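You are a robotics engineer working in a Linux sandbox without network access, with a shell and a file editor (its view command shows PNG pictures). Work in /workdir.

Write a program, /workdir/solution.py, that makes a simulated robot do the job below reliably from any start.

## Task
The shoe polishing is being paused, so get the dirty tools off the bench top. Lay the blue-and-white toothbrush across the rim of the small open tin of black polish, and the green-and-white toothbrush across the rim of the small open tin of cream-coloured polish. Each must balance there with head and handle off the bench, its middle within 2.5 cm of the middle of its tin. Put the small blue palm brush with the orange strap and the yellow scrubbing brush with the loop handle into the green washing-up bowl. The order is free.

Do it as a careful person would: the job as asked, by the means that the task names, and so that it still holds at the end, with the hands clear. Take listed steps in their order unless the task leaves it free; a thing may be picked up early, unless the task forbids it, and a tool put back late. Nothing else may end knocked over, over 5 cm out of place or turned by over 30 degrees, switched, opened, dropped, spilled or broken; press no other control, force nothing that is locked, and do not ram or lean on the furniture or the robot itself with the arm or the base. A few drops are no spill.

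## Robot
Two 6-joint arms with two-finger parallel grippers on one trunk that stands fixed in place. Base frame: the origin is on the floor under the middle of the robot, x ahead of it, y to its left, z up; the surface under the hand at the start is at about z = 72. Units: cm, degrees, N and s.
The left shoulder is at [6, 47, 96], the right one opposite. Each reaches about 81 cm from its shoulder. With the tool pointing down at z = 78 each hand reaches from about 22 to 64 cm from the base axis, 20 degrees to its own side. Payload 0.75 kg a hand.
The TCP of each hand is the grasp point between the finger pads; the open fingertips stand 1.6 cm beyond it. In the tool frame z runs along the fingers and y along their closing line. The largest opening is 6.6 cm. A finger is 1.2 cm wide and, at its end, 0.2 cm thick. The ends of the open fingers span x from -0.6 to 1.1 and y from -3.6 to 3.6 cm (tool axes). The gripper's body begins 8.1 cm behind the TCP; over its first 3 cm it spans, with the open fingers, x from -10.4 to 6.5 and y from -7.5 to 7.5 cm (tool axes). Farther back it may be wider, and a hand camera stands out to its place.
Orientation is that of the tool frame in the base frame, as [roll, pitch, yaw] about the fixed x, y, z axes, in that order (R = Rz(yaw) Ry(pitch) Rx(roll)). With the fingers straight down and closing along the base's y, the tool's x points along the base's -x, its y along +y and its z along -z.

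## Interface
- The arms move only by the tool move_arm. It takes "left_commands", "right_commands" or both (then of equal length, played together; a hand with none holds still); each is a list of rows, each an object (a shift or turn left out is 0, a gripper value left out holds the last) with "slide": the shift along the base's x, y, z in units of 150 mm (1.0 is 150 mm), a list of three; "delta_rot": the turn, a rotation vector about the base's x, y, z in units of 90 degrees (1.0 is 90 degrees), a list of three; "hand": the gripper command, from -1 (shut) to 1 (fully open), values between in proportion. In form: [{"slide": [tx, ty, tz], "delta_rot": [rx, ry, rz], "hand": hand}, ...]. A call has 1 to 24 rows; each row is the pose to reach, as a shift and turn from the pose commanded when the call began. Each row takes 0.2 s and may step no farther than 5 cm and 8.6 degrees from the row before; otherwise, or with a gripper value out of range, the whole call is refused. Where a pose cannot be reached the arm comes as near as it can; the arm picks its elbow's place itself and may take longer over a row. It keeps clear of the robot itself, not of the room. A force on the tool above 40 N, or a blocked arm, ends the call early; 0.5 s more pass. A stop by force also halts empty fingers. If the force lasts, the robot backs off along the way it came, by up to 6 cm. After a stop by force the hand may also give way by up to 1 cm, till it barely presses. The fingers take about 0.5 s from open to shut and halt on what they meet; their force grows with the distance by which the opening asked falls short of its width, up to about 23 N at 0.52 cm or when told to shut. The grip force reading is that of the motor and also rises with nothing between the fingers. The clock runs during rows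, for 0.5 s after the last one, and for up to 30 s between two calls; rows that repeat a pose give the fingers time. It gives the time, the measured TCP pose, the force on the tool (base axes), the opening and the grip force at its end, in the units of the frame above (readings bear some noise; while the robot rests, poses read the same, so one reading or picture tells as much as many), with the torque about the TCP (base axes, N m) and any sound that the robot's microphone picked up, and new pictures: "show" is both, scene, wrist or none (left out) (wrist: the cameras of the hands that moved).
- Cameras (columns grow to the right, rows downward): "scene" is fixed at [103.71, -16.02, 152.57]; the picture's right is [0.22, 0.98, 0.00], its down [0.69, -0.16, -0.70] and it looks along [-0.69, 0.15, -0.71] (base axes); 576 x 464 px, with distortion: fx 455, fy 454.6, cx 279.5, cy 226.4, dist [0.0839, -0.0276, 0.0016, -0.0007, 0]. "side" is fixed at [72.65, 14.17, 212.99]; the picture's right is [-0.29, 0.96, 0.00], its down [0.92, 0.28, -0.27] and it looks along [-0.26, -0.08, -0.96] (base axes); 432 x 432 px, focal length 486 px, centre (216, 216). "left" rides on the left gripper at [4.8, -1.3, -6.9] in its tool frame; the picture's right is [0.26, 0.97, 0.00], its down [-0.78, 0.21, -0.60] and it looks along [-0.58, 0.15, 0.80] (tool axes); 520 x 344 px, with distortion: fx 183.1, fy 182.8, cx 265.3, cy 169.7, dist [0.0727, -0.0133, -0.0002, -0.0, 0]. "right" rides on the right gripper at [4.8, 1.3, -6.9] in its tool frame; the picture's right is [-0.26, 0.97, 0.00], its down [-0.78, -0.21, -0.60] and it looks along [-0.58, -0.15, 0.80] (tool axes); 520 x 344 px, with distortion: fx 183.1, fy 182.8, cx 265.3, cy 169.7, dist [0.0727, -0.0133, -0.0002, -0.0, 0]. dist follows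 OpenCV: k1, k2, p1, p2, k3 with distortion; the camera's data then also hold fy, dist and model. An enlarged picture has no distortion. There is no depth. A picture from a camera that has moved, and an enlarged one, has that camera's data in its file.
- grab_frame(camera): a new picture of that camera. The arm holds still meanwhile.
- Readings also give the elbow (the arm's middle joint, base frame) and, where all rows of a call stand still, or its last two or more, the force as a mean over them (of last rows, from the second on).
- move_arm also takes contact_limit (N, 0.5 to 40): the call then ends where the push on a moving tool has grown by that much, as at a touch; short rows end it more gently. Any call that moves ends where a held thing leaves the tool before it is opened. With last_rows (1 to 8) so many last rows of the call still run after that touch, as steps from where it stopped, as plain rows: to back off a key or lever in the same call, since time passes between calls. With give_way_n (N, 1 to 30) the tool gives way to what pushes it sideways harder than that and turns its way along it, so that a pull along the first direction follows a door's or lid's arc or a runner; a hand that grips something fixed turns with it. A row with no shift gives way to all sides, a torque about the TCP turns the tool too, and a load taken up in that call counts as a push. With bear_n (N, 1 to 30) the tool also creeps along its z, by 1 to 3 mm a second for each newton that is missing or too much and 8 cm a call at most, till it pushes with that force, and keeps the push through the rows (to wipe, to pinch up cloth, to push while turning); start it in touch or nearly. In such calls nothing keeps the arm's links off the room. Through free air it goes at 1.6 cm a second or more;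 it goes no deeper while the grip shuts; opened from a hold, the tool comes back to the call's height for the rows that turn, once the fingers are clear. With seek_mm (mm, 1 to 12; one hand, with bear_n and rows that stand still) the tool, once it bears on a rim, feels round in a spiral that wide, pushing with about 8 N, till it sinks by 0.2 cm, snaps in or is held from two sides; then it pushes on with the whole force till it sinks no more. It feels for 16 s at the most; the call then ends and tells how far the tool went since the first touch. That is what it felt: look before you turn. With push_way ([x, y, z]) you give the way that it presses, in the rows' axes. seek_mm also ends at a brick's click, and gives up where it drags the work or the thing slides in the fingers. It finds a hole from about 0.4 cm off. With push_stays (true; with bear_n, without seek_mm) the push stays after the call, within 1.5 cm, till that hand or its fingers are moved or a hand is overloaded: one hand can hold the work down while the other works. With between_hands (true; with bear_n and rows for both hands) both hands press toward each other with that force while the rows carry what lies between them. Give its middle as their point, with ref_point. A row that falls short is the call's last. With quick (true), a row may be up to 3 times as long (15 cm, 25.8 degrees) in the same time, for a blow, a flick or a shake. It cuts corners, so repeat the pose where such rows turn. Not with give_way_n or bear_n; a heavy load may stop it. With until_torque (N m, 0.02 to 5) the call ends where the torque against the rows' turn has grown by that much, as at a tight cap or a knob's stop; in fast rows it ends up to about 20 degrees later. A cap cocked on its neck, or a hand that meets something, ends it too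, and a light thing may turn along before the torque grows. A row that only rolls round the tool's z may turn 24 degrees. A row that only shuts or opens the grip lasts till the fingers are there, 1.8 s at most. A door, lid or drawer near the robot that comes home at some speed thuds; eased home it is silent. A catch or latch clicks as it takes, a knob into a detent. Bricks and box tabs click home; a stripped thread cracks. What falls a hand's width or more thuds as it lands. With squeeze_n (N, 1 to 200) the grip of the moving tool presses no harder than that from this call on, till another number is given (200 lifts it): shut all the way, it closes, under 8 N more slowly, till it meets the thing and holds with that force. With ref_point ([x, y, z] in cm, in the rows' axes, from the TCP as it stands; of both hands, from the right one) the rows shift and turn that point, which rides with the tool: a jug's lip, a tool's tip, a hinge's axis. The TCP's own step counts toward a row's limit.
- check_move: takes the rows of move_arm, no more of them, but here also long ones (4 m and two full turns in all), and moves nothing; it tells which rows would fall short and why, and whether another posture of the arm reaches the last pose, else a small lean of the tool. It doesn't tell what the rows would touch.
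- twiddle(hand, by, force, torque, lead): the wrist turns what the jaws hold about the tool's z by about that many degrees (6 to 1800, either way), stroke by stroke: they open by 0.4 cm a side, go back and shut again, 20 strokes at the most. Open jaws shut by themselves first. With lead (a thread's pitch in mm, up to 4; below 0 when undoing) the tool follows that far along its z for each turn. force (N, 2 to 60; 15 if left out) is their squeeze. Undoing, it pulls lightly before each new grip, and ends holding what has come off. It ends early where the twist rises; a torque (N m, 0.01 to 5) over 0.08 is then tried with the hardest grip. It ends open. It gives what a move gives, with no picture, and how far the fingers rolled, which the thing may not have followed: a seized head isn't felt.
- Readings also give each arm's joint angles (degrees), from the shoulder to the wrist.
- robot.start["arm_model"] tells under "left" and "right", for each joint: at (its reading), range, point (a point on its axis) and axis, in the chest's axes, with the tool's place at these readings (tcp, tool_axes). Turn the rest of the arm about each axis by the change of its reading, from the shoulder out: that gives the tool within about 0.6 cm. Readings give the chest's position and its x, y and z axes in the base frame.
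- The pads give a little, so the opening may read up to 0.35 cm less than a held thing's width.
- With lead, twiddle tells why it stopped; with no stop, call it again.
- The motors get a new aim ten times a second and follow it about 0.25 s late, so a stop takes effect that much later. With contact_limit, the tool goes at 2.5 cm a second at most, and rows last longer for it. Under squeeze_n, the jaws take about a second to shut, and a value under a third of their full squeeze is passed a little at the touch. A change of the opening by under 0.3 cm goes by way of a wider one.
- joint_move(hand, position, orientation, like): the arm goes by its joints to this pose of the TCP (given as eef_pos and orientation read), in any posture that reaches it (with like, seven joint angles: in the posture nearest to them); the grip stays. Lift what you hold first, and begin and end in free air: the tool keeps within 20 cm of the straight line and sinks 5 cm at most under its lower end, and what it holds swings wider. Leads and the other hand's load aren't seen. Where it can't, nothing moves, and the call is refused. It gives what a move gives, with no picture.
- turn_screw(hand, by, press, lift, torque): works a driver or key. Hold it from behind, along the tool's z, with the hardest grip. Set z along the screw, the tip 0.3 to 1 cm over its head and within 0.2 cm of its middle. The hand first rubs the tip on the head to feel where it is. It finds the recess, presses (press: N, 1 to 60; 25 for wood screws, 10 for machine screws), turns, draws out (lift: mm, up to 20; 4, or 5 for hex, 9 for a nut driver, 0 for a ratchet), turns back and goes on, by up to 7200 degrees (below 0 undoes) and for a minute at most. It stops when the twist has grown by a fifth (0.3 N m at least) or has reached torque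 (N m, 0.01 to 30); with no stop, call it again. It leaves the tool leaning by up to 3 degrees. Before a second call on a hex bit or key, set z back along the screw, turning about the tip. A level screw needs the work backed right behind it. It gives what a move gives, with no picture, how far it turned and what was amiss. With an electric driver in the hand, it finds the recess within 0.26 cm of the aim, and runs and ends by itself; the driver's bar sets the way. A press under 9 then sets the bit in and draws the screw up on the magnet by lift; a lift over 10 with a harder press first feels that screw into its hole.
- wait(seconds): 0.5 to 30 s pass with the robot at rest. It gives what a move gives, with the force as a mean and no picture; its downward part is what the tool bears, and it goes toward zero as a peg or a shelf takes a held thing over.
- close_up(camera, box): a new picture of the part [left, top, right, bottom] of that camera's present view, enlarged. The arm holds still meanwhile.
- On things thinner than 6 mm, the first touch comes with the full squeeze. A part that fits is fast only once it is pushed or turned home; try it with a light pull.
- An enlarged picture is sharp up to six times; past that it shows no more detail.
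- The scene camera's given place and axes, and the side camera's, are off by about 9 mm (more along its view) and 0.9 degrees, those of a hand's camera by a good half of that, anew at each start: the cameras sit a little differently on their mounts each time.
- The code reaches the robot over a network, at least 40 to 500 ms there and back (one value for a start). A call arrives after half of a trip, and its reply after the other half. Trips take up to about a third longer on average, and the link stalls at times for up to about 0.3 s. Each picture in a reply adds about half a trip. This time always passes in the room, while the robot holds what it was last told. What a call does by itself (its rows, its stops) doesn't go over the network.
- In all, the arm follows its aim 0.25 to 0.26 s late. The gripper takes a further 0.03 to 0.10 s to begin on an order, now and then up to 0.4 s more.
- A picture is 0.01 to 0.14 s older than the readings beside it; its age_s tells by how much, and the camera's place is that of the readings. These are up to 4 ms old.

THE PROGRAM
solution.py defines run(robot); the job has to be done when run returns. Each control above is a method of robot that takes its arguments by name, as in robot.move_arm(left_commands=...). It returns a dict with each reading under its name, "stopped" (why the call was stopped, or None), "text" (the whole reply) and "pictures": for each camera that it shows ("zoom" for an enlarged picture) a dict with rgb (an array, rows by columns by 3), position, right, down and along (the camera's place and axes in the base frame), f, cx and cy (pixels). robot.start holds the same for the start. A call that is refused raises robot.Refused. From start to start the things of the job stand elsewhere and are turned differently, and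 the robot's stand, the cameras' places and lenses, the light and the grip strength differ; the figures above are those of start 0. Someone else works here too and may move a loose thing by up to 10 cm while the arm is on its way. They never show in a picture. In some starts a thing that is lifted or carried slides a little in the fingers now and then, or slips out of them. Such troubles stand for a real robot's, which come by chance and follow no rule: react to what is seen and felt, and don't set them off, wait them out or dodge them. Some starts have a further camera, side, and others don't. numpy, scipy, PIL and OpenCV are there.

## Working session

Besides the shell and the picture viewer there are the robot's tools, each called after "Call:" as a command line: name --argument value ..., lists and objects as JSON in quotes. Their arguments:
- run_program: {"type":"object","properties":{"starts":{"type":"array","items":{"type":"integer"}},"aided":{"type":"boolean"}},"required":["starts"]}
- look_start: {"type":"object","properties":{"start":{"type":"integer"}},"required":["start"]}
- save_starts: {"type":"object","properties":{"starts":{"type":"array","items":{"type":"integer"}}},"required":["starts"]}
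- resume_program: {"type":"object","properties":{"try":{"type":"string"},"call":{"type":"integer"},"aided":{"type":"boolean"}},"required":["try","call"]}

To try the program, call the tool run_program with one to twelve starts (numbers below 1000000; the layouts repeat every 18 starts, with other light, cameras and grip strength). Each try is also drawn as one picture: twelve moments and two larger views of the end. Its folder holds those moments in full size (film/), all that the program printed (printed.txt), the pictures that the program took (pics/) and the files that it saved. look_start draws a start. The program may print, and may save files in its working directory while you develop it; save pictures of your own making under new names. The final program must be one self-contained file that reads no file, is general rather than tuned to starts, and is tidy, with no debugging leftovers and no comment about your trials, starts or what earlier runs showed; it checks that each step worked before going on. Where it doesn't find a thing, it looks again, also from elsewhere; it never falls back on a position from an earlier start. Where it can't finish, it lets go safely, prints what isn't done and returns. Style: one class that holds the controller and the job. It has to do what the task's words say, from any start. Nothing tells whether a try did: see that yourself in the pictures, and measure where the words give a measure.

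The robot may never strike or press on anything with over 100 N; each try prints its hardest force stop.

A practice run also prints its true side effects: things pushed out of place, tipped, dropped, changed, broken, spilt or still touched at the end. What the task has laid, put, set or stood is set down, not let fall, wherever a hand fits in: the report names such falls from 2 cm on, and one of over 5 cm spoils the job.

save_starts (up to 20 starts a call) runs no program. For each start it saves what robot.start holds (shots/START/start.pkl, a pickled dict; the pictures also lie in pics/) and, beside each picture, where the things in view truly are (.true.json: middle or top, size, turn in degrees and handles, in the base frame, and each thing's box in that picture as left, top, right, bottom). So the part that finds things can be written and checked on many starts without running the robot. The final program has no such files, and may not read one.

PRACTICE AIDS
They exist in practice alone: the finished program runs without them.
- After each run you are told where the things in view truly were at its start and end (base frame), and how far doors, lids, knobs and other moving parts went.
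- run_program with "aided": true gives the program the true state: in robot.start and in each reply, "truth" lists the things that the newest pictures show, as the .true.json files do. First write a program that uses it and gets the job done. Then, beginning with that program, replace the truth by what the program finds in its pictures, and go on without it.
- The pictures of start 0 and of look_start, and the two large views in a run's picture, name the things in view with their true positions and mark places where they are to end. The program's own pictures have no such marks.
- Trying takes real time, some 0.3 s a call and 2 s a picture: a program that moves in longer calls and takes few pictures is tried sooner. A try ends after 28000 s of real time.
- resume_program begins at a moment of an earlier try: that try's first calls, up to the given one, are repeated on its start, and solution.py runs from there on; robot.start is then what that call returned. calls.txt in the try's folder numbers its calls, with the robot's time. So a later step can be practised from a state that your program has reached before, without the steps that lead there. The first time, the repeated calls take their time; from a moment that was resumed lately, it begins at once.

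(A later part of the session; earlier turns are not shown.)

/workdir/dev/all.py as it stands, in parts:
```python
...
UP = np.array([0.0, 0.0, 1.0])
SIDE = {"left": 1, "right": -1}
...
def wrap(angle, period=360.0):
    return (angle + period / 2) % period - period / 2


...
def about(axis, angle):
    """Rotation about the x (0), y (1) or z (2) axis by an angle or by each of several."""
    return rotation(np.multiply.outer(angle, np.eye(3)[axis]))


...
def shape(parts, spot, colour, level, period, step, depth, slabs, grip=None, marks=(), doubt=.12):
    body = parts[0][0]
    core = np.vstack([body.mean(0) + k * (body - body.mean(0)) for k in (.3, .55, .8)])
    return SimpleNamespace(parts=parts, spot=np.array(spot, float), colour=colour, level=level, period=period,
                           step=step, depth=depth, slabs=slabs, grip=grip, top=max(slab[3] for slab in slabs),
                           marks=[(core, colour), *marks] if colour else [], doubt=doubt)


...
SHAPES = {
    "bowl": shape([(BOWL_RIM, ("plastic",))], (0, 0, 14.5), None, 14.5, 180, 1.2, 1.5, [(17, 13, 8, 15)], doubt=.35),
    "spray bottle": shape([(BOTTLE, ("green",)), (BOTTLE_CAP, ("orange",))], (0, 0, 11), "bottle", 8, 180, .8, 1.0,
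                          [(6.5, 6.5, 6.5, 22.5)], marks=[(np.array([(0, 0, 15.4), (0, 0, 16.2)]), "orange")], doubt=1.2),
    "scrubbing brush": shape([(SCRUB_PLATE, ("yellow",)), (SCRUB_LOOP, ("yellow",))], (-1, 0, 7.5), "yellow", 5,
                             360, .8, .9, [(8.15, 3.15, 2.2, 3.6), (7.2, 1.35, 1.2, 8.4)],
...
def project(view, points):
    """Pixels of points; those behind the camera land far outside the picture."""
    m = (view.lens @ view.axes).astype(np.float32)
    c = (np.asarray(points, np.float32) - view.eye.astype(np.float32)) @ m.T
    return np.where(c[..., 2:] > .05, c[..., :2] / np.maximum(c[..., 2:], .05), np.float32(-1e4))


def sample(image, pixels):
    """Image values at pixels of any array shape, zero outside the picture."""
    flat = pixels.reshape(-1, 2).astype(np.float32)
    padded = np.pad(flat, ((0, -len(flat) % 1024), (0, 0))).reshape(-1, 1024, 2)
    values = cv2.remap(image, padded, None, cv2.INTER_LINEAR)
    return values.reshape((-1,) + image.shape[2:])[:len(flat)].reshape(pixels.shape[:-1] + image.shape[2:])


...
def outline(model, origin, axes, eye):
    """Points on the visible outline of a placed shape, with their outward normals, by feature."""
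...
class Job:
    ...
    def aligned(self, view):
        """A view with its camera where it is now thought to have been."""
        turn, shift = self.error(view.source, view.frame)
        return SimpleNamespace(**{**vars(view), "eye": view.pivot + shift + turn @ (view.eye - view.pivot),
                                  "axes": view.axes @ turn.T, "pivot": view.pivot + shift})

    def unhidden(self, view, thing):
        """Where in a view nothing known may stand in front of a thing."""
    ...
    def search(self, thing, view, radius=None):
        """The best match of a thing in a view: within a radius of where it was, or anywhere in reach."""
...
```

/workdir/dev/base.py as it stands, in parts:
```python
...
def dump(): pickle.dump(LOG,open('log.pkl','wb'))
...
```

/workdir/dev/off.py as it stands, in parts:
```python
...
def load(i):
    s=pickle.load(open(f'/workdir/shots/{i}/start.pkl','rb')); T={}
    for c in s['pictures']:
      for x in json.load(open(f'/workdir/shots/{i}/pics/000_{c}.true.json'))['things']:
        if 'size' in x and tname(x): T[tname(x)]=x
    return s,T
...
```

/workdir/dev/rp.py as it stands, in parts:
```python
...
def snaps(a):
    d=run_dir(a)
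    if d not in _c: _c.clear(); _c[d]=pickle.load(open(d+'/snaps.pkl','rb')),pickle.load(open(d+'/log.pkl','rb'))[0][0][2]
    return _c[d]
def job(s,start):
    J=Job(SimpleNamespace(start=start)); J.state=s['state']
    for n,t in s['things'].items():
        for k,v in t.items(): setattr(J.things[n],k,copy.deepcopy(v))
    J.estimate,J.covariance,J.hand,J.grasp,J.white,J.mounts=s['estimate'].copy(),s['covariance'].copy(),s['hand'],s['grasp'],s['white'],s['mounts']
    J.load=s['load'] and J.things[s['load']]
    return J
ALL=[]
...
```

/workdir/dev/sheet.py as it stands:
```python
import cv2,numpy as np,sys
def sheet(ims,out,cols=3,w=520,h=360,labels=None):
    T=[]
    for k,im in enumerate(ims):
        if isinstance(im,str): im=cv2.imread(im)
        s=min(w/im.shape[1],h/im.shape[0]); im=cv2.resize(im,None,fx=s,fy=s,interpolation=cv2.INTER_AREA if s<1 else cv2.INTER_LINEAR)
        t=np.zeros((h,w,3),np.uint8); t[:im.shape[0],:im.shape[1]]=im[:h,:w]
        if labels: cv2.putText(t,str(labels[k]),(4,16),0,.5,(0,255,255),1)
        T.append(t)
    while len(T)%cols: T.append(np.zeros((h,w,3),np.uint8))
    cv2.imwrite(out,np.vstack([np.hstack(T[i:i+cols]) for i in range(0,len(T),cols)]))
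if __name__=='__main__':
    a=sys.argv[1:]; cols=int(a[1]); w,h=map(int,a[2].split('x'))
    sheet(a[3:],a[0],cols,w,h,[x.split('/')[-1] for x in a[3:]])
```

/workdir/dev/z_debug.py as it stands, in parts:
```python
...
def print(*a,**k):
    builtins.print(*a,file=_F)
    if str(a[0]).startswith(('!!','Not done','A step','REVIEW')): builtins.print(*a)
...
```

```bash
cd /workdir/dev && cat off.py && cat > col.py <<'EOF'
from rp import *
import rp
name=sys.argv[1]
crops=[];lab=[]
for d in sorted(glob.glob('/workdir/runs/00[678]*')):
    S,start=snaps(d.split('/')[-1])
    for s in S:
        if s['thing']!=name or not s['radius']: continue
        J=job(s,start); t=J.things[name]; ALL.clear(); f=J.search(t,s['view'],s['radius']); v=J.aligned(s['view']); k=J.unhidden(v,t); x=s['truth'].get(name)
        g=[g for g in ALL if np.linalg.norm(g.origin[:2]-x['centre'][:2])<2.5]
        if not g: print(d[-11:],s['call'],'no fit near truth'); continue
        g=max(g,key=lambda g:g.merit)
        rgb=cv2.GaussianBlur(v.rgb.astype(np.float32),(0,0),1)*(100/v.white).astype(np.float32)
        at=project(v,t.shape.marks[0][0]@about(2,g.yaw).T+g.origin); vis=sample(k.astype(np.float32),at)>.99
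        L=np.log(sample(rgb,at)[vis]+6)
        if not len(L): continue
        r,gg,b=L.T; light=L.mean(1)-np.log(106)
        pc=lambda a:np.percentile(a,[15,50,85])
        if g.colour<.8 or len(sys.argv)>2:
            print(d[-11:],s['call'],v.source,'q%.2f v%.2f c%.2f'%(g.quality,g.visible,g.colour),'light',pc(light),'r-b',pc(r-b),'r-g',pc(r-gg))
            c=project(v,g.origin+UP); w=int(8*v.lens[0,0]/np.linalg.norm(g.origin-v.eye)); im=v.rgb[:,:,::-1].copy(); 
            crops.append(cv2.resize(cv2.getRectSubPix(im,(2*w,2*w),tuple(map(float,c))),(200,200))); lab.append(d[-7:]+' %d'%s['call'])
sheet(crops[:35],'/workdir/dev/a.png',7,200,200,lab)
EOF
export OMP_NUM_THREADS=1; time python3 col.py "cream tin"
```

```text
import sys,json,pickle,time; sys.path.insert(0,'/workdir/dev')
from sheet import sheet
exec(compile(''.join(open(f'/workdir/src/{n}.py').read() for n in ('a_head','b_geom','c_models','d_vision','e_plan','f_job')),'/workdir/dev/all.py','exec'))
open('/workdir/dev/all.py','w').write(''.join(open(f'/workdir/src/{n}.py').read() for n in ('a_head','b_geom','c_models','d_vision','e_plan','f_job')))
np.set_printoptions(suppress=True,precision=2,linewidth=200)
NAMES={'washing up bowl':'bowl','blue palm brush':'palm brush','scrubbing brush':'scrubbing brush','tin of black polish':'black tin','tin of clear polish':'cream tin','shoe cleaner spray':'spray bottle'}
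def tname(x):
    if x['name']=='toothbrush': return 'blue toothbrush' if x['centre'][1]>0 else 'green toothbrush'
    return NAMES.get(x['name'])
def load(i):
    s=pickle.load(open(f'/workdir/shots/{i}/start.pkl','rb')); T={}
    for c in s['pictures']:
      for x in json.load(open(f'/workdir/shots/{i}/pics/000_{c}.true.json'))['things']:
        if 'size' in x and tname(x): T[tname(x)]=x
    return s,T
def draw(im,view,model,fit,lie=np.eye(3),col=(0,0,255),r=0):
    for rows in outline(model,fit.origin,about(2,fit.yaw)@lie,view.eye).values():
        for u in project(view,rows[:,:3]): cv2.circle(im,(int(round(u[0])),int(round(u[1]))),r,col,-1)
/006_start1 217 right q0.94 v0.36 c0.13 light [-0.56 -0.51 -0.46] r-b [0.37 0.43 0.44] r-g [0.14 0.16 0.16]
/006_start2 140 right q0.74 v0.60 c0.56 light [-0.44 -0.31  0.34] r-b [0.15 0.37 0.48] r-g [0.01 0.12 0.15]
/006_start2 159 scene q0.90 v0.62 c0.76 light [-0.36  0.45  0.54] r-b [0.21 0.26 0.55] r-g [0.09 0.11 0.19]
/006_start2 159 no fit near truth
/006_start2 159 no fit near truth
/006_start3 167 right q0.95 v0.23 c0.50 light [-0.45 -0.22  0.01] r-b [0.39 0.42 0.46] r-g [0.15 0.15 0.16]
/006_start3 187 no fit near truth
/006_start3 187 no fit near truth
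/006_start4 151 no fit near truth
/006_start4 151 no fit near truth
007_start10 143 right q0.78 v0.51 c0.76 light [-0.41  0.3   0.49] r-b [0.2  0.32 0.49] r-g [0.07 0.12 0.16]
007_start10 163 no fit near truth
007_start10 163 no fit near truth
007_start11 155 no fit near truth
007_start11 155 no fit near truth
007_start12 125 right q0.93 v0.68 c0.46 light [-0.78 -0.49  0.36] r-b [0.33 0.46 0.48] r-g [0.12 0.14 0.15]
007_start12 148 no fit near truth
007_start12 148 no fit near truth
/007_start5 132 right q0.92 v0.32 c0.13 light [-0.88 -0.69 -0.51] r-b [0.27 0.4  0.41] r-g [0.04 0.12 0.13]
/007_start5 154 no fit near truth
/007_start5 154 no fit near truth
/007_start6 151 no fit near truth
/007_start6 151 no fit near truth
/007_start7 136 right q0.87 v0.40 c0.36 light [-0.6  -0.47  0.45] r-b [0.17 0.45 0.46] r-g [0.1  0.15 0.16]
/007_start7 137 scene q0.96 v0.38 c0.67 light [-0.46 -0.11  0.49] r-b [0.31 0.42 0.49] r-g [0.14 0.16 0.17]
/007_start8 131 right q0.91 v0.47 c0.71 light [-0.42 -0.05  0.64] r-b [0.1  0.32 0.44] r-g [0.08 0.13 0.15]
/007_start8 150 no fit near truth
/007_start8 150 side q0.75 v0.54 c0.00 light [0.6  0.61 0.65] r-b [-0.08 -0.    0.01] r-g [-0.06 -0.04 -0.03]
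/007_start8 150 side q0.76 v0.73 c0.00 light [0.61 0.63 0.65] r-b [-0.08 -0.02  0.02] r-g [-0.07 -0.06 -0.04]
/007_start8 150 no fit near truth
008_start13 141 right q0.97 v0.28 c0.14 light [-0.75 -0.65 -0.45] r-b [0.43 0.47 0.47] r-g [0.1  0.11 0.12]
008_start13 142 scene q0.91 v0.59 c0.44 light [-0.54 -0.43  0.05] r-b [0.35 0.41 0.46] r-g [0.11 0.12 0.14]
008_start13 152 right q0.95 v0.30 c0.25 light [-0.81 -0.72  0.02] r-b [0.34 0.46 0.46] r-g [0.11 0.13 0.14]
008_start13 153 scene q0.93 v0.65 c0.33 light [-0.54 -0.47  0.05] r-b [0.38 0.43 0.44] r-g [0.12 0.13 0.14]
008_start13 163 right q0.97 v0.18 c0.75 light [-0.33  0.08  0.24] r-b [0.34 0.37 0.42] r-g [0.12 0.14 0.15]
008_start13 164 scene q0.95 v0.65 c0.39 light [-0.51 -0.45  0.17] r-b [0.37 0.42 0.44] r-g [0.12 0.12 0.15]
008_start13 174 right q0.94 v0.22 c0.61 light [-0.59 -0.05  0.16] r-b [0.34 0.36 0.46] r-g [0.12 0.14 0.14]
008_start13 175 scene q0.94 v0.66 c0.47 light [-0.5  -0.43  0.21] r-b [0.36 0.42 0.45] r-g [0.12 0.12 0.15]
008_start13 185 right q0.96 v0.20 c0.60 light [-0.5   0.05  0.27] r-b [0.34 0.39 0.47] r-g [0.12 0.14 0.14]
008_start13 186 scene q0.94 v0.65 c0.37 light [-0.5  -0.45  0.16] r-b [0.36 0.42 0.45] r-g [0.12 0.12 0.15]
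008_start13 196 right q0.97 v0.23 c0.60 light [-0.63 -0.13  0.17] r-b [0.34 0.38 0.48] r-g [0.12 0.14 0.15]
008_start13 197 scene q0.94 v0.65 c0.39 light [-0.5  -0.43  0.16] r-b [0.37 0.43 0.45] r-g [0.12 0.12 0.15]
008_start13 207 right q0.94 v0.23 c0.52 light [-0.66 -0.32  0.14] r-b [0.33 0.42 0.46] r-g [0.11 0.13 0.15]
008_start13 208 scene q0.94 v0.66 c0.45 light [-0.5  -0.43  0.18] r-b [0.36 0.42 0.44] r-g [0.11 0.12 0.15]
008_start13 218 right q0.96 v0.18 c0.67 light [-0.5  -0.07  0.13] r-b [0.34 0.37 0.43] r-g [0.11 0.13 0.14]
008_start13 219 scene q0.95 v0.64 c0.33 light [-0.53 -0.44  0.15] r-b [0.38 0.43 0.44] r-g [0.11 0.12 0.15]
008_start13 265 right q0.96 v0.23 c0.56 light [-0.72 -0.26  0.02] r-b [0.36 0.39 0.47] r-g [0.11 0.13 0.14]
008_start13 266 scene q0.94 v0.65 c0.43 light [-0.52 -0.46  0.1 ] r-b [0.37 0.42 0.44] r-g [0.11 0.12 0.14]
008_start13 276 right q0.94 v0.25 c0.46 light [-0.79 -0.44  0.05] r-b [0.34 0.44 0.46] r-g [0.12 0.14 0.15]
008_start13 277 scene q0.95 v0.65 c0.41 light [-0.52 -0.45  0.17] r-b [0.37 0.43 0.45] r-g [0.12 0.12 0.15]
008_start13 287 right q0.95 v0.24 c0.60 light [-0.7  -0.12  0.  ] r-b [0.35 0.38 0.47] r-g [0.11 0.13 0.14]
008_start13 288 scene q0.95 v0.65 c0.40 light [-0.5  -0.44  0.11] r-b [0.36 0.42 0.44] r-g [0.12 0.12 0.15]
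008_start13 298 right q0.97 v0.24 c0.60 light [-0.59  0.01  0.16] r-b [0.35 0.37 0.47] r-g [0.11 0.14 0.14]
008_start13 299 scene q0.94 v0.65 c0.40 light [-0.51 -0.44  0.15] r-b [0.36 0.42 0.44] r-g [0.12 0.12 0.14]
008_start13 309 right q0.96 v0.23 c0.72 light [-0.52 -0.2  -0.01] r-b [0.35 0.39 0.45] r-g [0.12 0.14 0.14]
008_start13 310 scene q0.94 v0.65 c0.31 light [-0.52 -0.46  0.02] r-b [0.39 0.43 0.45] r-g [0.12 0.12 0.14]
008_start13 320 right q0.95 v0.23 c0.60 light [-0.61 -0.04  0.15] r-b [0.34 0.39 0.47] r-g [0.11 0.13 0.15]
008_start13 321 scene q0.95 v0.66 c0.43 light [-0.51 -0.42  0.18] r-b [0.36 0.42 0.44] r-g [0.12 0.13 0.15]
008_start13 331 right q0.97 v0.22 c0.60 light [-0.54 -0.    0.15] r-b [0.35 0.4  0.47] r-g [0.12 0.14 0.14]
008_start13 332 scene q0.95 v0.66 c0.40 light [-0.53 -0.43  0.16] r-b [0.36 0.43 0.44] r-g [0.12 0.12 0.15]
008_start13 342 right q0.97 v0.24 c0.64 light [-0.44 -0.13  0.21] r-b [0.33 0.41 0.46] r-g [0.12 0.13 0.14]
008_start13 343 scene q0.95 v0.65 c0.37 light [-0.51 -0.44  0.17] r-b [0.37 0.42 0.45] r-g [0.11 0.12 0.15]
008_start13 389 right q0.95 v0.21 c0.50 light [-0.66 -0.33  0.07] r-b [0.34 0.4  0.45] r-g [0.12 0.14 0.14]
008_start13 390 scene q0.94 v0.64 c0.36 light [-0.52 -0.47  0.13] r-b [0.36 0.43 0.44] r-g [0.12 0.12 0.14]
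008_start13 400 right q0.93 v0.24 c0.60 light [-0.67 -0.07  0.06] r-b [0.34 0.39 0.46] r-g [0.12 0.13 0.14]
008_start13 401 scene q0.95 v0.65 c0.35 light [-0.57 -0.46  0.14] r-b [0.37 0.43 0.44] r-g [0.12 0.12 0.15]
008_start13 411 right q0.97 v0.22 c0.62 light [-0.49 -0.08  0.2 ] r-b [0.33 0.39 0.45] r-g [0.12 0.13 0.14]
008_start13 412 scene q0.95 v0.66 c0.41 light [-0.52 -0.44  0.18] r-b [0.36 0.42 0.44] r-g [0.12 0.13 0.15]
008_start13 422 right q0.97 v0.24 c0.64 light [-0.47 -0.03  0.25] r-b [0.33 0.39 0.44] r-g [0.12 0.13 0.15]
008_start13 423 scene q0.94 v0.66 c0.45 light [-0.54 -0.43  0.24] r-b [0.35 0.41 0.44] r-g [0.12 0.12 0.15]
008_start13 433 right q0.96 v0.23 c0.60 light [-0.56 -0.15  0.17] r-b [0.32 0.38 0.43] r-g [0.11 0.14 0.14]
008_start13 434 scene q0.95 v0.65 c0.37 light [-0.57 -0.45  0.14] r-b [0.37 0.42 0.45] r-g [0.12 0.13 0.15]
008_start13 444 right q0.97 v0.22 c0.60 light [-0.58 -0.11  0.14] r-b [0.34 0.38 0.46] r-g [0.12 0.14 0.14]
008_start13 445 scene q0.94 v0.66 c0.42 light [-0.48 -0.44  0.12] r-b [0.34 0.42 0.45] r-g [0.12 0.13 0.15]
008_start13 455 right q0.97 v0.22 c0.60 light [-0.55 -0.03  0.18] r-b [0.34 0.38 0.46] r-g [0.12 0.13 0.14]
008_start13 456 scene q0.94 v0.66 c0.43 light [-0.5  -0.43  0.2 ] r-b [0.34 0.43 0.45] r-g [0.12 0.12 0.14]
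008_start13 466 right q0.94 v0.26 c0.49 light [-0.68 -0.42  0.12] r-b [0.33 0.45 0.46] r-g [0.12 0.13 0.15]
008_start13 467 scene q0.95 v0.65 c0.43 light [-0.51 -0.44  0.16] r-b [0.37 0.42 0.44] r-g [0.12 0.12 0.15]
008_start14 153 right q0.92 v0.59 c0.26 light [-0.7  -0.53 -0.19] r-b [0.45 0.48 0.49] r-g [0.12 0.13 0.15]
008_start14 154 scene q0.93 v0.69 c0.75 light [-0.35 -0.27  0.04] r-b [0.38 0.45 0.47] r-g [0.15 0.16 0.17]
008_start14 193 right q0.93 v0.59 c0.28 light [-0.76 -0.56 -0.05] r-b [0.43 0.48 0.49] r-g [0.12 0.13 0.15]
008_start14 194 scene q0.93 v0.70 c0.56 light [-0.53 -0.31  0.67] r-b [0.17 0.44 0.49] r-g [0.13 0.15 0.16]
008_start14 241 no fit near truth
008_start14 244 right q0.94 v0.54 c0.58 light [-0.63 -0.17  0.47] r-b [0.33 0.47 0.49] r-g [0.12 0.14 0.15]
008_start14 287 right q0.89 v0.55 c0.01 light [-0.84 -0.69 -0.63] r-b [0.47 0.49 0.5 ] r-g [0.11 0.12 0.13]
008_start14 288 scene q0.82 v0.72 c0.41 light [-0.47 -0.45  0.16] r-b [0.4  0.45 0.49] r-g [0.13 0.14 0.16]
008_start14 298 right q0.88 v0.50 c0.07 light [-0.69 -0.57 -0.51] r-b [0.47 0.48 0.49] r-g [0.11 0.12 0.13]
008_start14 299 scene q0.85 v0.70 c0.57 light [-0.45 -0.34  0.16] r-b [0.4  0.44 0.47] r-g [0.13 0.14 0.16]
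008_start16 145 no fit near truth
008_start16 145 no fit near truth
008_start17 147 no fit near truth
008_start18 151 no fit near truth
008_start18 151 no fit near truth
008_start19 120 right q0.90 v0.40 c0.22 light [-0.57 -0.45 -0.39] r-b [0.25 0.44 0.44] r-g [0.1  0.14 0.15]
008_start20 135 right q0.93 v0.58 c0.52 light [-0.53 -0.44  0.41] r-b [0.33 0.46 0.48] r-g [0.15 0.16 0.16]
008_start20 158 no fit near truth
008_start20 158 no fit near truth
008_start21 162 right q0.93 v0.64 c0.30 light [-0.64 -0.53  0.23] r-b [0.39 0.46 0.48] r-g [0.13 0.14 0.15]
008_start21 163 scene q0.91 v0.76 c0.65 light [-0.43 -0.27  0.19] r-b [0.37 0.45 0.47] r-g [0.13 0.14 0.15]
008_start21 185 scene q0.94 v0.70 c0.77 light [-0.55  0.5   0.56] r-b [0.33 0.35 0.5 ] r-g [0.15 0.15 0.17]
real	0m17.068s
user	0m12.629s
sys	0m4.298s
```

```bash
cd /workdir/dev && cat > crops.py <<'EOF'
from rp import *
name=sys.argv[1]; pat=sys.argv[2]; W=float(sys.argv[3])
crops=[];lab=[]
for d in sorted(glob.glob('/workdir/runs/'+pat)):
    S,start=snaps(d.split('/')[-1])
    for s in S:
        if s['thing']!=name or not s['radius'] or s['view'].source not in SIDE: continue
        J=job(s,start); t=J.things[name]; ALL.clear(); f=J.search(t,s['view'],s['radius']); v=J.aligned(s['view']); x=s['truth'].get(name)
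        g=[g for g in ALL if np.linalg.norm(g.origin[:2]-x['centre'][:2])<2.5]
        if not g: continue
        g=max(g,key=lambda g:g.merit)
        c=project(v,g.origin+UP); w=int(W*v.lens[0,0]/np.linalg.norm(g.origin-v.eye)); k=120/w
        im=cv2.resize(cv2.getRectSubPix(v.rgb[:,:,::-1].copy(),(2*w,2*w),tuple(map(float,c))),(240,240),interpolation=cv2.INTER_CUBIC)
        for rows in outline(t.shape,g.origin,about(2,g.yaw),v.eye).values():
            for u in (project(v,rows[:,:3])-c)*k+120: cv2.circle(im,(int(round(u[0])),int(round(u[1]))),1,(0,0,255),-1)
        crops.append(im); lab.append(d[-2:]+' %d q%.2f c%.2f'%(s['call'],g.quality,g.colour))
sheet(crops[:24],'/workdir/dev/a.png',6,240,240,lab)
EOF
export OMP_NUM_THREADS=1; python3 crops.py "palm brush" "008_start1[3-9]" 7
```

```text
(no output)
```

View /workdir/dev/a.png

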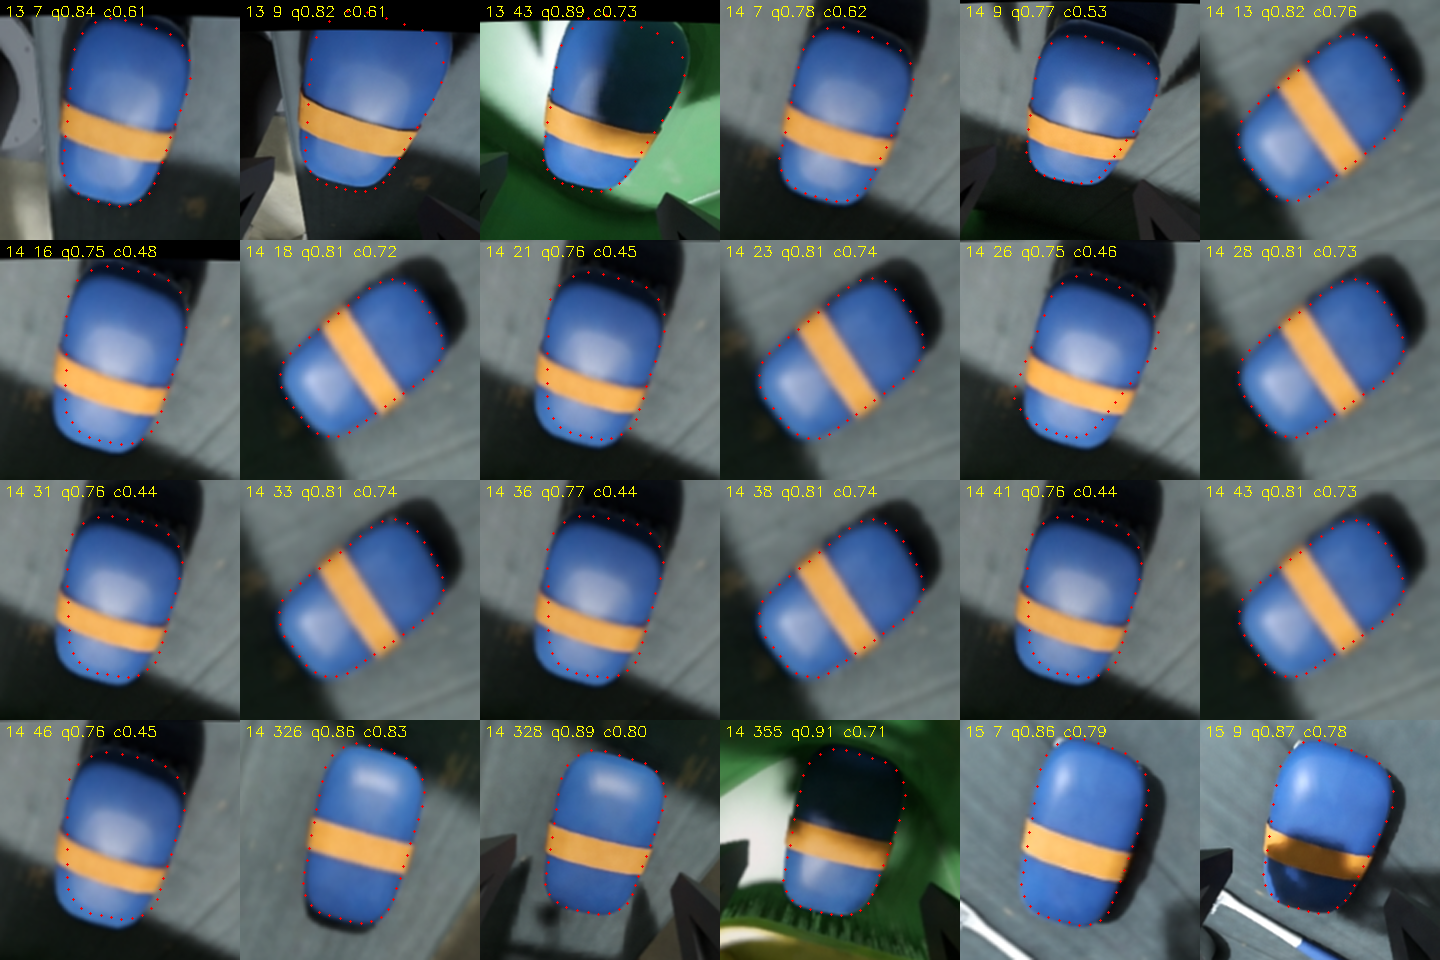

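```bash
cd /workdir/dev && cat > reg.py <<'EOF'
"""regression over logged searches"""
from rp import *
from multiprocessing import Pool
def one(d):
    S,start=snaps(d); out=[]
    for s in S:
        if s['thing']=='spray bottle' or s['fn']!='search': continue
        if d=='008_start13' and s['call']>200 or d=='006_start1' and s['call']>60: continue
        J=job(s,start); t=J.things[s['thing']]; f=J.search(t,s['view'],s['radius']); x=s['truth'].get(t.name)
        e=None if not f or not x else np.r_[f.origin[:2]-x['centre'][:2],wrap(f.yaw-x['yaw'],t.shape.period or 1e-3)]
        out.append((d,s['call'],t.name,s['view'].source,s['radius'],e,f and (f.quality,f.visible,f.colour)))
    return out
if __name__=='__main__':
    ds=[d.split('/')[-1] for p in sys.argv[1:] for d in sorted(glob.glob('/workdir/runs/'+p+'*'))]
    R=sum(Pool(2).map(one,ds,1),[])
    import os
    old=pickle.load(open('reg.pkl','rb')) if os.path.exists('reg.pkl') else None
    pickle.dump(R,open('reg.pkl','wb'))
    for n in SHAPES:
        for hand in (1,0):
            r=[x for x in R if x[2]==n and (x[3] in SIDE)==hand]
            if not r: continue
            e=np.array([x[5] for x in r if x[5] is not None]); d=np.hypot(e[:,0],e[:,1])
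            print('%-17s %s n%3d found %3d  med %.2f p90 %.2f max %.1f  yaw p90 %.0f'%(n,'hand ' if hand else 'fixed',len(r),len(e),np.median(d),np.percentile(d,90),d.max(),np.percentile(abs(e[:,2]),90)))
    for x in R:
        if x[5] is None and x[3] in SIDE or x[5] is not None and (np.hypot(*x[5][:2])>(1.5 if x[3] in SIDE else 4.5) or abs(x[5][2])>12): print(*x[:6],x[6] and np.array(x[6]))
EOF
export OMP_NUM_THREADS=1; time python3 reg.py 006 007 008
```

```text
bowl              fixed n318 found 310  med 0.37 p90 0.86 max 4.1  yaw p90 2
scrubbing brush   hand  n 74 found  73  med 0.36 p90 0.94 max 1.5  yaw p90 2
scrubbing brush   fixed n148 found 140  med 0.31 p90 1.41 max 5.4  yaw p90 2
palm brush        hand  n 92 found  84  med 0.43 p90 0.76 max 1.4  yaw p90 3
palm brush        fixed n142 found 117  med 0.30 p90 1.41 max 4.8  yaw p90 5
blue toothbrush   hand  n 66 found  65  med 0.28 p90 0.51 max 0.8  yaw p90 2
blue toothbrush   fixed n148 found 106  med 0.42 p90 1.46 max 4.2  yaw p90 1
green toothbrush  hand  n 71 found  71  med 0.35 p90 1.38 max 2.9  yaw p90 2
green toothbrush  fixed n149 found  99  med 0.34 p90 1.51 max 4.1  yaw p90 1
black tin         hand  n 21 found  21  med 0.24 p90 1.00 max 1.6  yaw p90 0
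black tin         fixed n148 found 106  med 0.52 p90 1.43 max 3.1  yaw p90 0
cream tin         hand  n 31 found  13  med 0.31 p90 0.42 max 1.5  yaw p90 0
cream tin         fixed n202 found 115  med 0.37 p90 1.36 max 4.1  yaw p90 0
006_start3 167 cream tin right 14 None None
007_start10 0 palm brush scene None [-3.86  2.9  -4.  ] [0.82 0.72 0.65]
007_start12 125 cream tin right 14 None None
007_start5 0 scrubbing brush scene None [-2.52 -4.78  0.48] [0.9  1.   0.99]
007_start5 132 cream tin right 14 None None
007_start5 154 palm brush scene 14 [ -0.14  -1.16 -35.02] [0.86 0.38 0.76]
007_start7 136 cream tin right 14 None None
007_start9 44 palm brush left 14 [  0.88   1.12 -27.  ] [0.71 0.84 0.56]
008_start13 141 cream tin right 14 None None
008_start13 152 cream tin right 14 None None
008_start13 163 cream tin right 14 None None
008_start13 174 cream tin right 14 None None
008_start13 185 cream tin right 14 None None
008_start13 196 cream tin right 14 None None
008_start14 9 palm brush left 14 None None
008_start14 16 palm brush left 14 None None
008_start14 21 palm brush left 14 None None
008_start14 26 palm brush left 14 None None
008_start14 31 palm brush left 14 None None
008_start14 36 palm brush left 14 None None
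008_start14 41 palm brush left 14 None None
008_start14 46 palm brush left 14 None None
008_start14 52 scrubbing brush right 14 None None
008_start14 153 cream tin right 14 None None
008_start14 168 green toothbrush right 14 [ 1.9   1.34 -0.44] [0.75 0.92 0.91]
008_start14 173 green toothbrush right 14 [1.27 1.12 0.  ] [0.84 0.7  0.94]
008_start14 193 cream tin right 14 None None
008_start14 209 green toothbrush right 14 [ 2.47  1.43 -0.37] [0.74 0.89 0.81]
008_start14 212 green toothbrush right 14 [1.18 1.23 0.  ] [0.85 0.68 1.  ]
008_start14 214 green toothbrush right 14 [ 2.37  1.74 -0.08] [0.78 0.74 0.84]
008_start14 241 cream tin right 14 None None
008_start14 267 green toothbrush right 14 [ 1.37  0.72 -0.47] [0.79 0.86 1.  ]
008_start14 269 green toothbrush right 14 [1.77 1.57 0.52] [0.73 0.89 0.91]
008_start14 287 cream tin right 14 None None
008_start14 298 cream tin right 14 None None
008_start16 0 palm brush scene None [-1.01  2.41 17.  ] [0.84 0.61 0.59]
008_start17 91 black tin left 14 [-0.04  1.61  0.  ] [0.7  0.59 0.63]
008_start18 0 scrubbing brush scene None [  -0.27   -1.45 -135.5 ] [0.62 0.81 0.88]
008_start18 80 blue toothbrush left 14 None None
008_start19 120 cream tin right 14 None None
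008_start20 135 cream tin right 14 None None
008_start21 0 scrubbing brush scene None [  1.69   3.25 176.5 ] [0.85 0.87 1.  ]
008_start21 162 cream tin right 14 None None
real	2m33.109s
user	4m54.063s
sys	0m8.799s
```

```bash
cd /workdir/runs/008_start14 && awk '/PLAN green/{f=1} f' dbg.txt | head -130 | cut -c1-190
```

```text
PLAN green toothbrush right cream tin cost 2.3 take 1.0 [-1.79  0.    1.81] [ 0.41  0.   -0.91] [ 66.6 -20.1  74. ] 10
      #133 t210.2 l n15 d[-21.14   3.77  25.46] ->[34.06, 44.98, 107.3] F[1.7, 0.0, -7.8] w3.44 
      #134 t211.4 r n2 d[0 0 0] ->[33.43, -44.53, 108.63] F[3.0, 1.6, -1.5] w3.76 
      #135 t215.4 r n17 d[ 18.22  19.47 -22.61] ->[51.29, -25.38, 85.97] F[-22.1, -15.7, 0.3] w3.76 
  #136 seen right green toothbrush [ 51.91 -30.63  72.  ] 271 q0.83 v0.85 c0.92  err [0.42 0.33] 1 tilt 0 z [72.0, 73.7] [ 2.59  1.33 -0.18 -0.06  0.01  0.01]
      #137 t217.3 r n5 d[ 0.47 -3.38 -8.17] ->[51.72, -28.44, 78.29] F[4.2, 4.0, 5.1] w3.76 
  #138 seen right green toothbrush [ 51.57 -30.49  72.  ] 272 q0.83 v0.84 c1.00  err [0.32 0.35] 1 tilt 0 z [72.0, 73.7] [ 2.81  1.52 -0.6  -0.01 -0.05  0.02]
      #139 t218.9 r n3 d[-0.13 -0.26  0.  ] ->[51.57, -28.71, 78.0] F[6.7, 4.7, 2.9] w3.76 
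      #140 t220.5 r n5 d[ 0.02  0.01 -3.11] ->[51.59, -28.83, 75.05] F[0.0, 0.1, 5.3] w3.76 
      #141 t221.7 r n3 d[-0.    0.13 -0.35] ->[51.44, -28.93, 74.48] F[-12.0, -8.6, 5.9] w3.76 
      #142 t222.8 r n3 d[ 0.15  0.23 -0.35] ->[51.5, -28.77, 74.03] F[-6.9, -3.8, 4.4] w3.76 
      #143 t224.2 r n3 d[ 0.09  0.07 -0.35] ->[51.6, -28.7, 73.95] F[-20.6, -13.5, 10.6] w3.72 
      #144 t225.4 r n3 d[0.   0.   0.92] ->[51.5, -28.72, 74.14] F[-16.1, -10.0, 2.0] w3.77 
      #145 t226.6 r n3 d[0.   0.   0.41] ->[51.45, -28.74, 74.22] F[-6.0, -3.1, -0.9] w3.77 
      #146 t227.7 r n3 d[0.   0.   0.24] ->[51.46, -28.73, 74.24] F[0.8, 0.5, -3.8] w3.77 
  #146 touch 0.1614008445321531
      #147 t228.9 r n2 d[0 0 0] ->[51.47, -28.73, 74.25] F[0.9, 0.3, 0.9] w1.14 
      #148 t230.5 r n5 d[0. 0. 4.] ->[51.36, -28.75, 77.28] F[17.7, 10.2, -9.2] w1.14 
      #149 t231.7 r n3 d[0.11 0.02 0.97] ->[51.35, -28.79, 78.06] F[7.1, 3.5, -9.3] w1.14 
  picked, width 1.14
  spot cost 1.1 [ 66.57 -20.09  74.  ] 10
      #150 t233.9 r n8 d[ 0.  0. 10.] ->[51.71, -28.61, 87.97] F[-4.2, -2.3, -8.7] w1.14 
      #151 t238.1 r n18 d[13.13  8.14  0.09] ->[65.02, -20.3, 89.81] F[-30.7, -15.1, -3.1] w1.14 
      #152 t239.7 r n5 d[-0.18 -0.18 -8.56] ->[65.03, -20.5, 81.46] F[8.9, 3.7, 4.2] w1.14 
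  #153 load right at [ 66.76 -20.11  79.21] w 1.14 err [0.26 1.29] 0 tilt 3 z [78.6, 80.8]
  #153 NOT SEEN right cream tin (14,)
  #154 load scene at [ 66.76 -20.11  79.21] w 1.14 err [0.26 1.29] 0 tilt 3 z [78.6, 80.8]
  #154 seen scene cream tin [ 65.9  -20.23  72.  ] 0 q0.93 v0.69 c0.75  err [0.16 0.2 ] 0 tilt 0 z [72.0, 74.0] [ 0.48 -0.16 -0.31 -0.11  0.28 -0.24]
  spot cost 0.1 [ 66.45 -19.95  74.  ] 20
      #155 t241.7 r n4 d[-0.2  -0.14  0.  ] ->[64.39, -20.63, 79.72] F[21.9, 10.9, -3.6] w1.14 
      #156 t242.9 r n3 d[ 0.44 -0.01  0.  ] ->[64.71, -20.63, 79.84] F[14.3, 7.1, -1.2] w1.14 
      #157 t244.5 r n5 d[ 0.12 -0.01 -2.48] ->[65.24, -20.6, 79.25] F[-1.0, -0.8, 5.4] w1.14 
      #158 t245.8 r n4 d[-0.41 -0.04 -1.89] ->[64.73, -20.77, 77.11] F[-15.3, -7.8, 5.4] w1.14 
      #159 t247.0 r n3 d[ 0.1   0.13 -0.35] ->[64.77, -20.74, 76.69] F[-25.2, -12.8, 4.7] w1.14 
      #160 t248.2 r n3 d[ 0.06  0.1  -0.35] ->[64.88, -20.67, 76.53] F[-14.2, -7.4, 6.0] w1.14 
      #161 t249.4 r n3 d[-0.05  0.03 -0.35] ->[64.9, -20.65, 76.41] F[-21.3, -11.4, 9.6] w1.14 
      #162 t250.5 r n3 d[ 0.   -0.    0.86] ->[64.9, -20.63, 76.43] F[-6.5, -3.2, 1.1] w1.14 
      #163 t251.7 r n3 d[ 0.   -0.    0.36] ->[64.82, -20.68, 76.45] F[-8.0, -4.8, -0.1] w1.14 
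      #164 t252.9 r n3 d[ 0.   -0.    0.29] ->[64.77, -20.69, 76.45] F[-0.7, -1.0, -1.6] w1.14 
  #164 touch 0.15517797700732672
      #165 t254.1 r n2 d[0 0 0] ->[64.56, -20.71, 76.42] F[-13.4, -6.8, -0.4] w3.36 
      #166 t255.6 r n5 d[ 0. -0.  5.] ->[64.17, -20.87, 79.48] F[-3.1, -1.6, -9.3] w3.36 
      #167 t256.9 r n3 d[0.39 0.16 1.94] ->[64.59, -20.58, 81.39] F[11.2, 5.8, -7.2] w3.36 
  #168 seen right green toothbrush [ 68.   -19.96  74.  ] 20 q0.75 v0.92 c0.91  err [1.9  1.34] -0 tilt 4 z [73.9, 75.7] [ 2.52  1.43 -0.55 -0.06 -0.03 -0.01]
PLAN green toothbrush right cream tin cost 1.8 take 1.8 [-1.95  0.    1.81] [ 0.53  0.   -0.85] [ 66.45 -19.95  74.  ] 20
      #169 t258.6 r n2 d[0 0 0] ->[64.7, -20.55, 81.62] F[10.8, 4.6, -6.0] w3.77 
      #170 t260.2 r n5 d[-3.   -1.61  5.83] ->[62.31, -21.76, 88.03] F[24.4, 12.4, -3.2] w3.77 
  #171 seen right green toothbrush [ 66.89 -20.17  74.  ] 21 q0.86 v0.70 c0.99  err [1.67 1.29] -0 tilt 4 z [73.9, 75.7] [ 2.06 -0.45 -0.87 -0.05 -0.04 -0.04]
      #172 t262.2 r n5 d[ 3.39  0.93 -8.1 ] ->[65.45, -20.87, 82.12] F[-24.2, -11.1, 3.0] w3.77 
  #173 seen right green toothbrush [ 67.37 -20.18  74.  ] 20 q0.84 v0.70 c0.94  err [1.31 1.03] -0 tilt 4 z [73.9, 75.7] [ 1.65  0.61 -0.77 -0.16 -0.2  -0.12]
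      #174 t263.8 r n3 d[0.19 0.18 0.  ] ->[65.61, -20.74, 82.15] F[-24.3, -11.4, 3.0] w3.77 
      #175 t265.4 r n5 d[ 0.03  0.05 -3.5 ] ->[65.64, -20.77, 78.55] F[-19.5, -9.2, 6.8] w3.77 
      #176 t266.7 r n4 d[-0.    0.08 -1.53] ->[65.75, -20.79, 77.09] F[-17.4, -8.4, 5.9] w3.77 
      #177 t267.9 r n3 d[-0.11  0.09 -0.35] ->[65.83, -20.77, 76.93] F[-8.9, -4.7, 6.2] w3.77 
      #178 t269.1 r n3 d[-0.19  0.07 -0.35] ->[65.84, -20.61, 76.93] F[0.8, -0.4, 4.9] w3.77 
      #179 t270.2 r n3 d[-0.2  -0.09 -0.35] ->[65.61, -20.51, 76.63] F[-0.8, -0.3, 3.6] w3.77 
      #180 t271.4 r n3 d[ 0.03 -0.19 -0.35] ->[65.56, -20.7, 76.24] F[-8.8, -4.1, 6.1] w3.74 
      #181 t272.6 r n3 d[ 0.08  0.   -0.35] ->[65.62, -20.66, 75.98] F[-2.7, -0.4, 8.7] w3.76 
      #182 t273.8 r n3 d[ 0.02 -0.04 -0.35] ->[65.64, -20.62, 75.93] F[-20.2, -8.0, 8.7] w3.77 
      #183 t275.0 r n3 d[-0.   -0.08 -0.35] ->[65.65, -20.62, 75.89] F[-15.1, -5.4, 12.8] w3.74 
      #184 t276.1 r n3 d[ 0.   -0.    1.05] ->[65.56, -20.66, 75.86] F[-7.5, -3.2, 4.0] w3.75 
      #185 t277.3 r n3 d[ 0.   -0.    0.53] ->[65.39, -20.75, 75.78] F[-12.0, -5.0, 2.5] w3.75 
      #186 t278.5 r n3 d[ 0.   -0.    0.44] ->[65.37, -20.78, 75.78] F[7.6, 5.0, -2.3] w3.74 
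  #186 touch -0.027589856178963146
      #187 t279.7 r n2 d[0 0 0] ->[65.4, -20.98, 75.79] F[-3.4, 0.1, 0.3] w1.13 
      #188 t281.2 r n5 d[ 0. -0.  4.] ->[65.01, -21.14, 77.96] F[16.4, 8.3, -10.0] w1.13 
      #189 t282.4 r n3 d[0.39 0.16 1.83] ->[65.25, -21.09, 79.34] F[-4.7, -2.5, -9.3] w1.13 
  picked, width 1.13
  spot cost 0.0 [ 66.58 -19.76  74.  ] 20
      #190 t283.8 r n4 d[ 0. -0.  2.] ->[65.34, -21.07, 81.29] F[0.4, 0.1, -9.2] w1.13 
      #191 t285.0 r n3 d[-0.77  0.59  0.05] ->[64.82, -20.47, 81.86] F[28.1, 11.9, -6.6] w1.13 
      #192 t286.2 r n3 d[-0.25 -0.01 -1.07] ->[64.66, -20.43, 81.54] F[22.2, 8.8, -3.7] w1.13 
  #193 load right at [ 66.71 -19.71  79.79] w 1.13 err [1.31 1.79] 4 tilt 1 z [79.7, 81.6]
  #193 NOT SEEN right cream tin (14,)
  #194 load scene at [ 66.71 -19.71  79.79] w 1.13 err [1.31 1.79] 4 tilt 1 z [79.7, 81.6]
  #194 seen scene cream tin [ 65.53 -19.93  72.  ] 0 q0.93 v0.70 c0.56  err [0.44 0.34] 0 tilt 0 z [72.0, 74.0] [ 0.47 -0.12 -0.27 -0.07  0.5  -0.33]
  spot cost 0.0 [ 66.47 -19.73  74.  ] 20
      #195 t288.5 r n5 d[-0.21 -0.03 -3.5 ] ->[64.85, -20.23, 80.22] F[-4.4, -1.7, 5.4] w1.12 
      #196 t290.1 r n5 d[-0.4  -0.23 -3.34] ->[64.52, -20.4, 77.13] F[7.2, 2.3, 5.4] w1.12 
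      #197 t291.2 r n3 d[-0.07 -0.06 -0.35] ->[64.03, -20.5, 76.27] F[-22.8, -10.7, 6.0] w1.12 
      #198 t292.4 r n3 d[ 0.42  0.04 -0.35] ->[64.34, -20.42, 75.87] F[-19.5, -8.5, 6.7] w1.12 
      #199 t293.6 r n3 d[ 0.11 -0.04 -0.35] ->[64.5, -20.4, 75.76] F[-18.5, -8.5, 7.9] w1.12 
      #200 t294.8 r n3 d[-0.05 -0.06 -0.35] ->[64.58, -20.46, 75.78] F[-11.2, -6.1, 8.1] w1.12 
      #201 t295.9 r n3 d[-0.13 -0.   -0.35] ->[64.62, -20.44, 75.76] F[-16.2, -8.0, 8.5] w1.12 
      #202 t297.1 r n3 d[-0.17 -0.02 -0.35] ->[64.68, -20.43, 75.74] F[-4.0, -1.7, 10.6] w1.12 
      #203 t298.3 r n3 d[ 0.   -0.    0.92] ->[64.56, -20.5, 75.75] F[-6.1, -3.6, 4.2] w1.12 
      #204 t299.5 r n3 d[ 0.   -0.    0.54] ->[64.45, -20.54, 75.75] F[6.0, 2.0, -0.1] w1.12 
      #205 t300.6 r n3 d[ 0.   -0.    0.29] ->[64.43, -20.54, 75.76] F[17.8, 8.8, -2.7] w1.12 
  #205 touch -0.04111770996703967
      #206 t301.8 r n2 d[0 0 0] ->[64.27, -20.38, 75.77] F[15.9, 8.2, -1.2] w3.26 
      #207 t303.4 r n5 d[ 0. -0.  5.] ->[63.76, -20.76, 78.41] F[5.7, 3.4, -9.0] w3.29 
      #208 t304.6 r n3 d[0.51 0.38 2.36] ->[64.26, -20.47, 80.79] F[9.0, 4.7, -7.2] w3.29 
  #209 seen right green toothbrush [ 67.57 -21.07  74.  ] 16 q0.74 v0.89 c0.81  err [2.47 1.43] -0 tilt 16 z [73.8, 75.8] [ 1.67  0.68 -0.69 -0.16 -0.16 -0.11]
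PLAN green toothbrush right cream tin cost 1.8 take 1.8 [-1.95  0.    1.81] [ 0.53  0.   -0.85] [ 66.38 -19.83  74.  ] 20
      #210 t306.2 r n2 d[0 0 0] ->[64.27, -20.41, 80.93] F[-5.5, -1.1, -8.1] w3.81 
      #211 t307.8 r n5 d[-3.01 -2.24  6.57] ->[61.98, -22.51, 88.04] F[20.8, 10.1, -4.5] w3.81 
  #212 seen right green toothbrush [ 66.28 -21.27  74.  ] 16 q0.85 v0.68 c1.00  err [1.99 1.48] -1 tilt 16 z [73.8, 75.8] [ 1.78 -1.3  -1.16 -0.05 -0.08 -0.13]
      #213 t309.9 r n5 d[ 3.05  1.05 -8.08] ->[64.63, -21.38, 82.04] F[-21.1, -9.6, 3.6] w3.81 
  #214 seen right green toothbrush [ 67.47 -20.76  74.  ] 16 q0.78 v0.74 c0.84  err [2.01 1.58] -0 tilt 16 z [73.8, 75.8] [ 1.91 -0.99 -0.83 -0.13 -0.07 -0.19]
      #215 t311.5 r n3 d[0.7  0.06 0.  ] ->[65.5, -21.16, 82.16] F[-26.0, -12.1, 3.1] w3.81 
      #216 t312.7 r n3 d[-0.17 -0.16  0.  ] ->[65.57, -21.27, 82.15] F[5.2, 4.5, 3.0] w3.81 
      #217 t313.9 r n3 d[-0.24 -0.05  0.  ] ->[65.44, -21.52, 81.84] F[10.7, 4.2, 0.4] w3.81 
      #218 t315.0 r n3 d[-0.11  0.2   0.  ] ->[65.25, -21.53, 81.57] F[14.0, 5.5, 0.8] w3.81 
      #219 t316.6 r n5 d[ 0.07  0.21 -3.5 ] ->[65.33, -21.24, 78.95] F[-0.7, -0.9, 5.3] w3.81 
      #220 t318.0 r n4 d[-0.01 -0.08 -1.87] ->[65.29, -21.15, 77.26] F[3.9, 2.1, 5.3] w3.81 
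      #221 t319.2 r n3 d[ 0.03 -0.18 -0.35] ->[65.1, -21.33, 76.58] F[-15.1, -7.8, 4.9] w3.81 
      #222 t320.3 r n3 d[ 0.22  0.   -0.35] ->[65.16, -21.33, 76.11] F[-23.4, -11.1, 5.5] w3.81 
      #223 t321.5 r n3 d[ 0.16  0.   -0.35] ->[65.31, -21.33, 75.85] F[-17.8, -8.2, 7.4] w3.78 
      #224 t322.7 r n3 d[ 0.01  0.   -0.35] ->[65.49, -21.26, 75.82] F[-20.8, -9.8, 8.9] w3.77 
      #225 t323.9 r n3 d[-0.17 -0.07 -0.35] ->[65.6, -21.2, 75.8] F[-3.4, -1.2, 7.7] w3.77 
      #226 t325.1 r n3 d[-0.28 -0.13 -0.35] ->[65.62, -21.18, 75.78] F[-3.3, -1.6, 7.8] w3.78 
      #227 t326.2 r n3 d[-0.3  -0.15 -0.35] ->[65.62, -21.18, 75.77] F[10.9, 5.4, 7.3] w3.78 
      #228 t327.4 r n3 d[-0.3  -0.15 -0.35] ->[65.55, -21.22, 75.76] F[5.0, 2.8, 7.6] w3.78 
      #229 t328.6 r n3 d[-0.23 -0.11 -0.35] ->[65.51, -21.25, 75.76] F[19.9, 10.0, 6.3] w3.78 
      #230 t329.8 r n3 d[-0.19 -0.08 -0.35] ->[65.41, -21.31, 75.77] F[6.3, 3.1, 11.2] w3.78 
      #231 t330.9 r n3 d[ 0.   -0.    0.95] ->[65.15, -21.48, 75.78] F[20.8, 10.5, 5.1] w3.78 
      #232 t332.2 r n3 d[ 0.   -0.    0.59] ->[64.92, -21.59, 75.75] F[17.9, 8.6, 3.5] w3.78 
      #233 t333.3 r n3 d[ 0.  -0.   0.5] ->[64.64, -21.76, 75.75] F[18.3, 9.5, 0.6] w3.79 
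      #234 t334.5 r n3 d[ 0.   -0.    0.33] ->[64.49, -21.8, 75.79] F[21.0, 10.2, -0.4] w3.77 
  #234 touch -0.20610931998618298
      #235 t335.7 r n2 d[0 0 0] ->[64.4, -21.79, 75.75] F[19.3, 9.0, 0.5] w1.06 
      #236 t337.3 r n5 d[ 0. -0.  4.] ->[63.58, -22.18, 77.09] F[15.8, 8.1, -10.1] w0.99 
      #237 t338.4 r n3 d[0.82 0.39 2.66] ->[64.16, -21.89, 79.41] F[8.6, 5.8, -7.6] w0.99 
  picked, width 0.99
  spot cost 0.0 [ 66.46 -19.78  74.  ] 20
      #238 t339.9 r n4 d[ 0. -0.  2.] ->[64.17, -21.89, 81.26] F[-3.4, -1.4, -9.5] w0.99 
      #239 t341.1 r n3 d[-0.38  1.01  0.15] ->[64.24, -20.98, 81.8] F[25.7, 12.0, -6.1] w0.99 
      #240 t342.2 r n3 d[-0.45  0.1  -1.06] ->[63.78, -20.83, 81.23] F[24.7, 11.5, -5.3] w0.99 
  #241 load right at [ 66.45 -19.71  79.51] w 0.99 err [2.85 2.49] 1 tilt 14 z [79.0, 81.6]
  #241 NOT SEEN right cream tin (14,)
```

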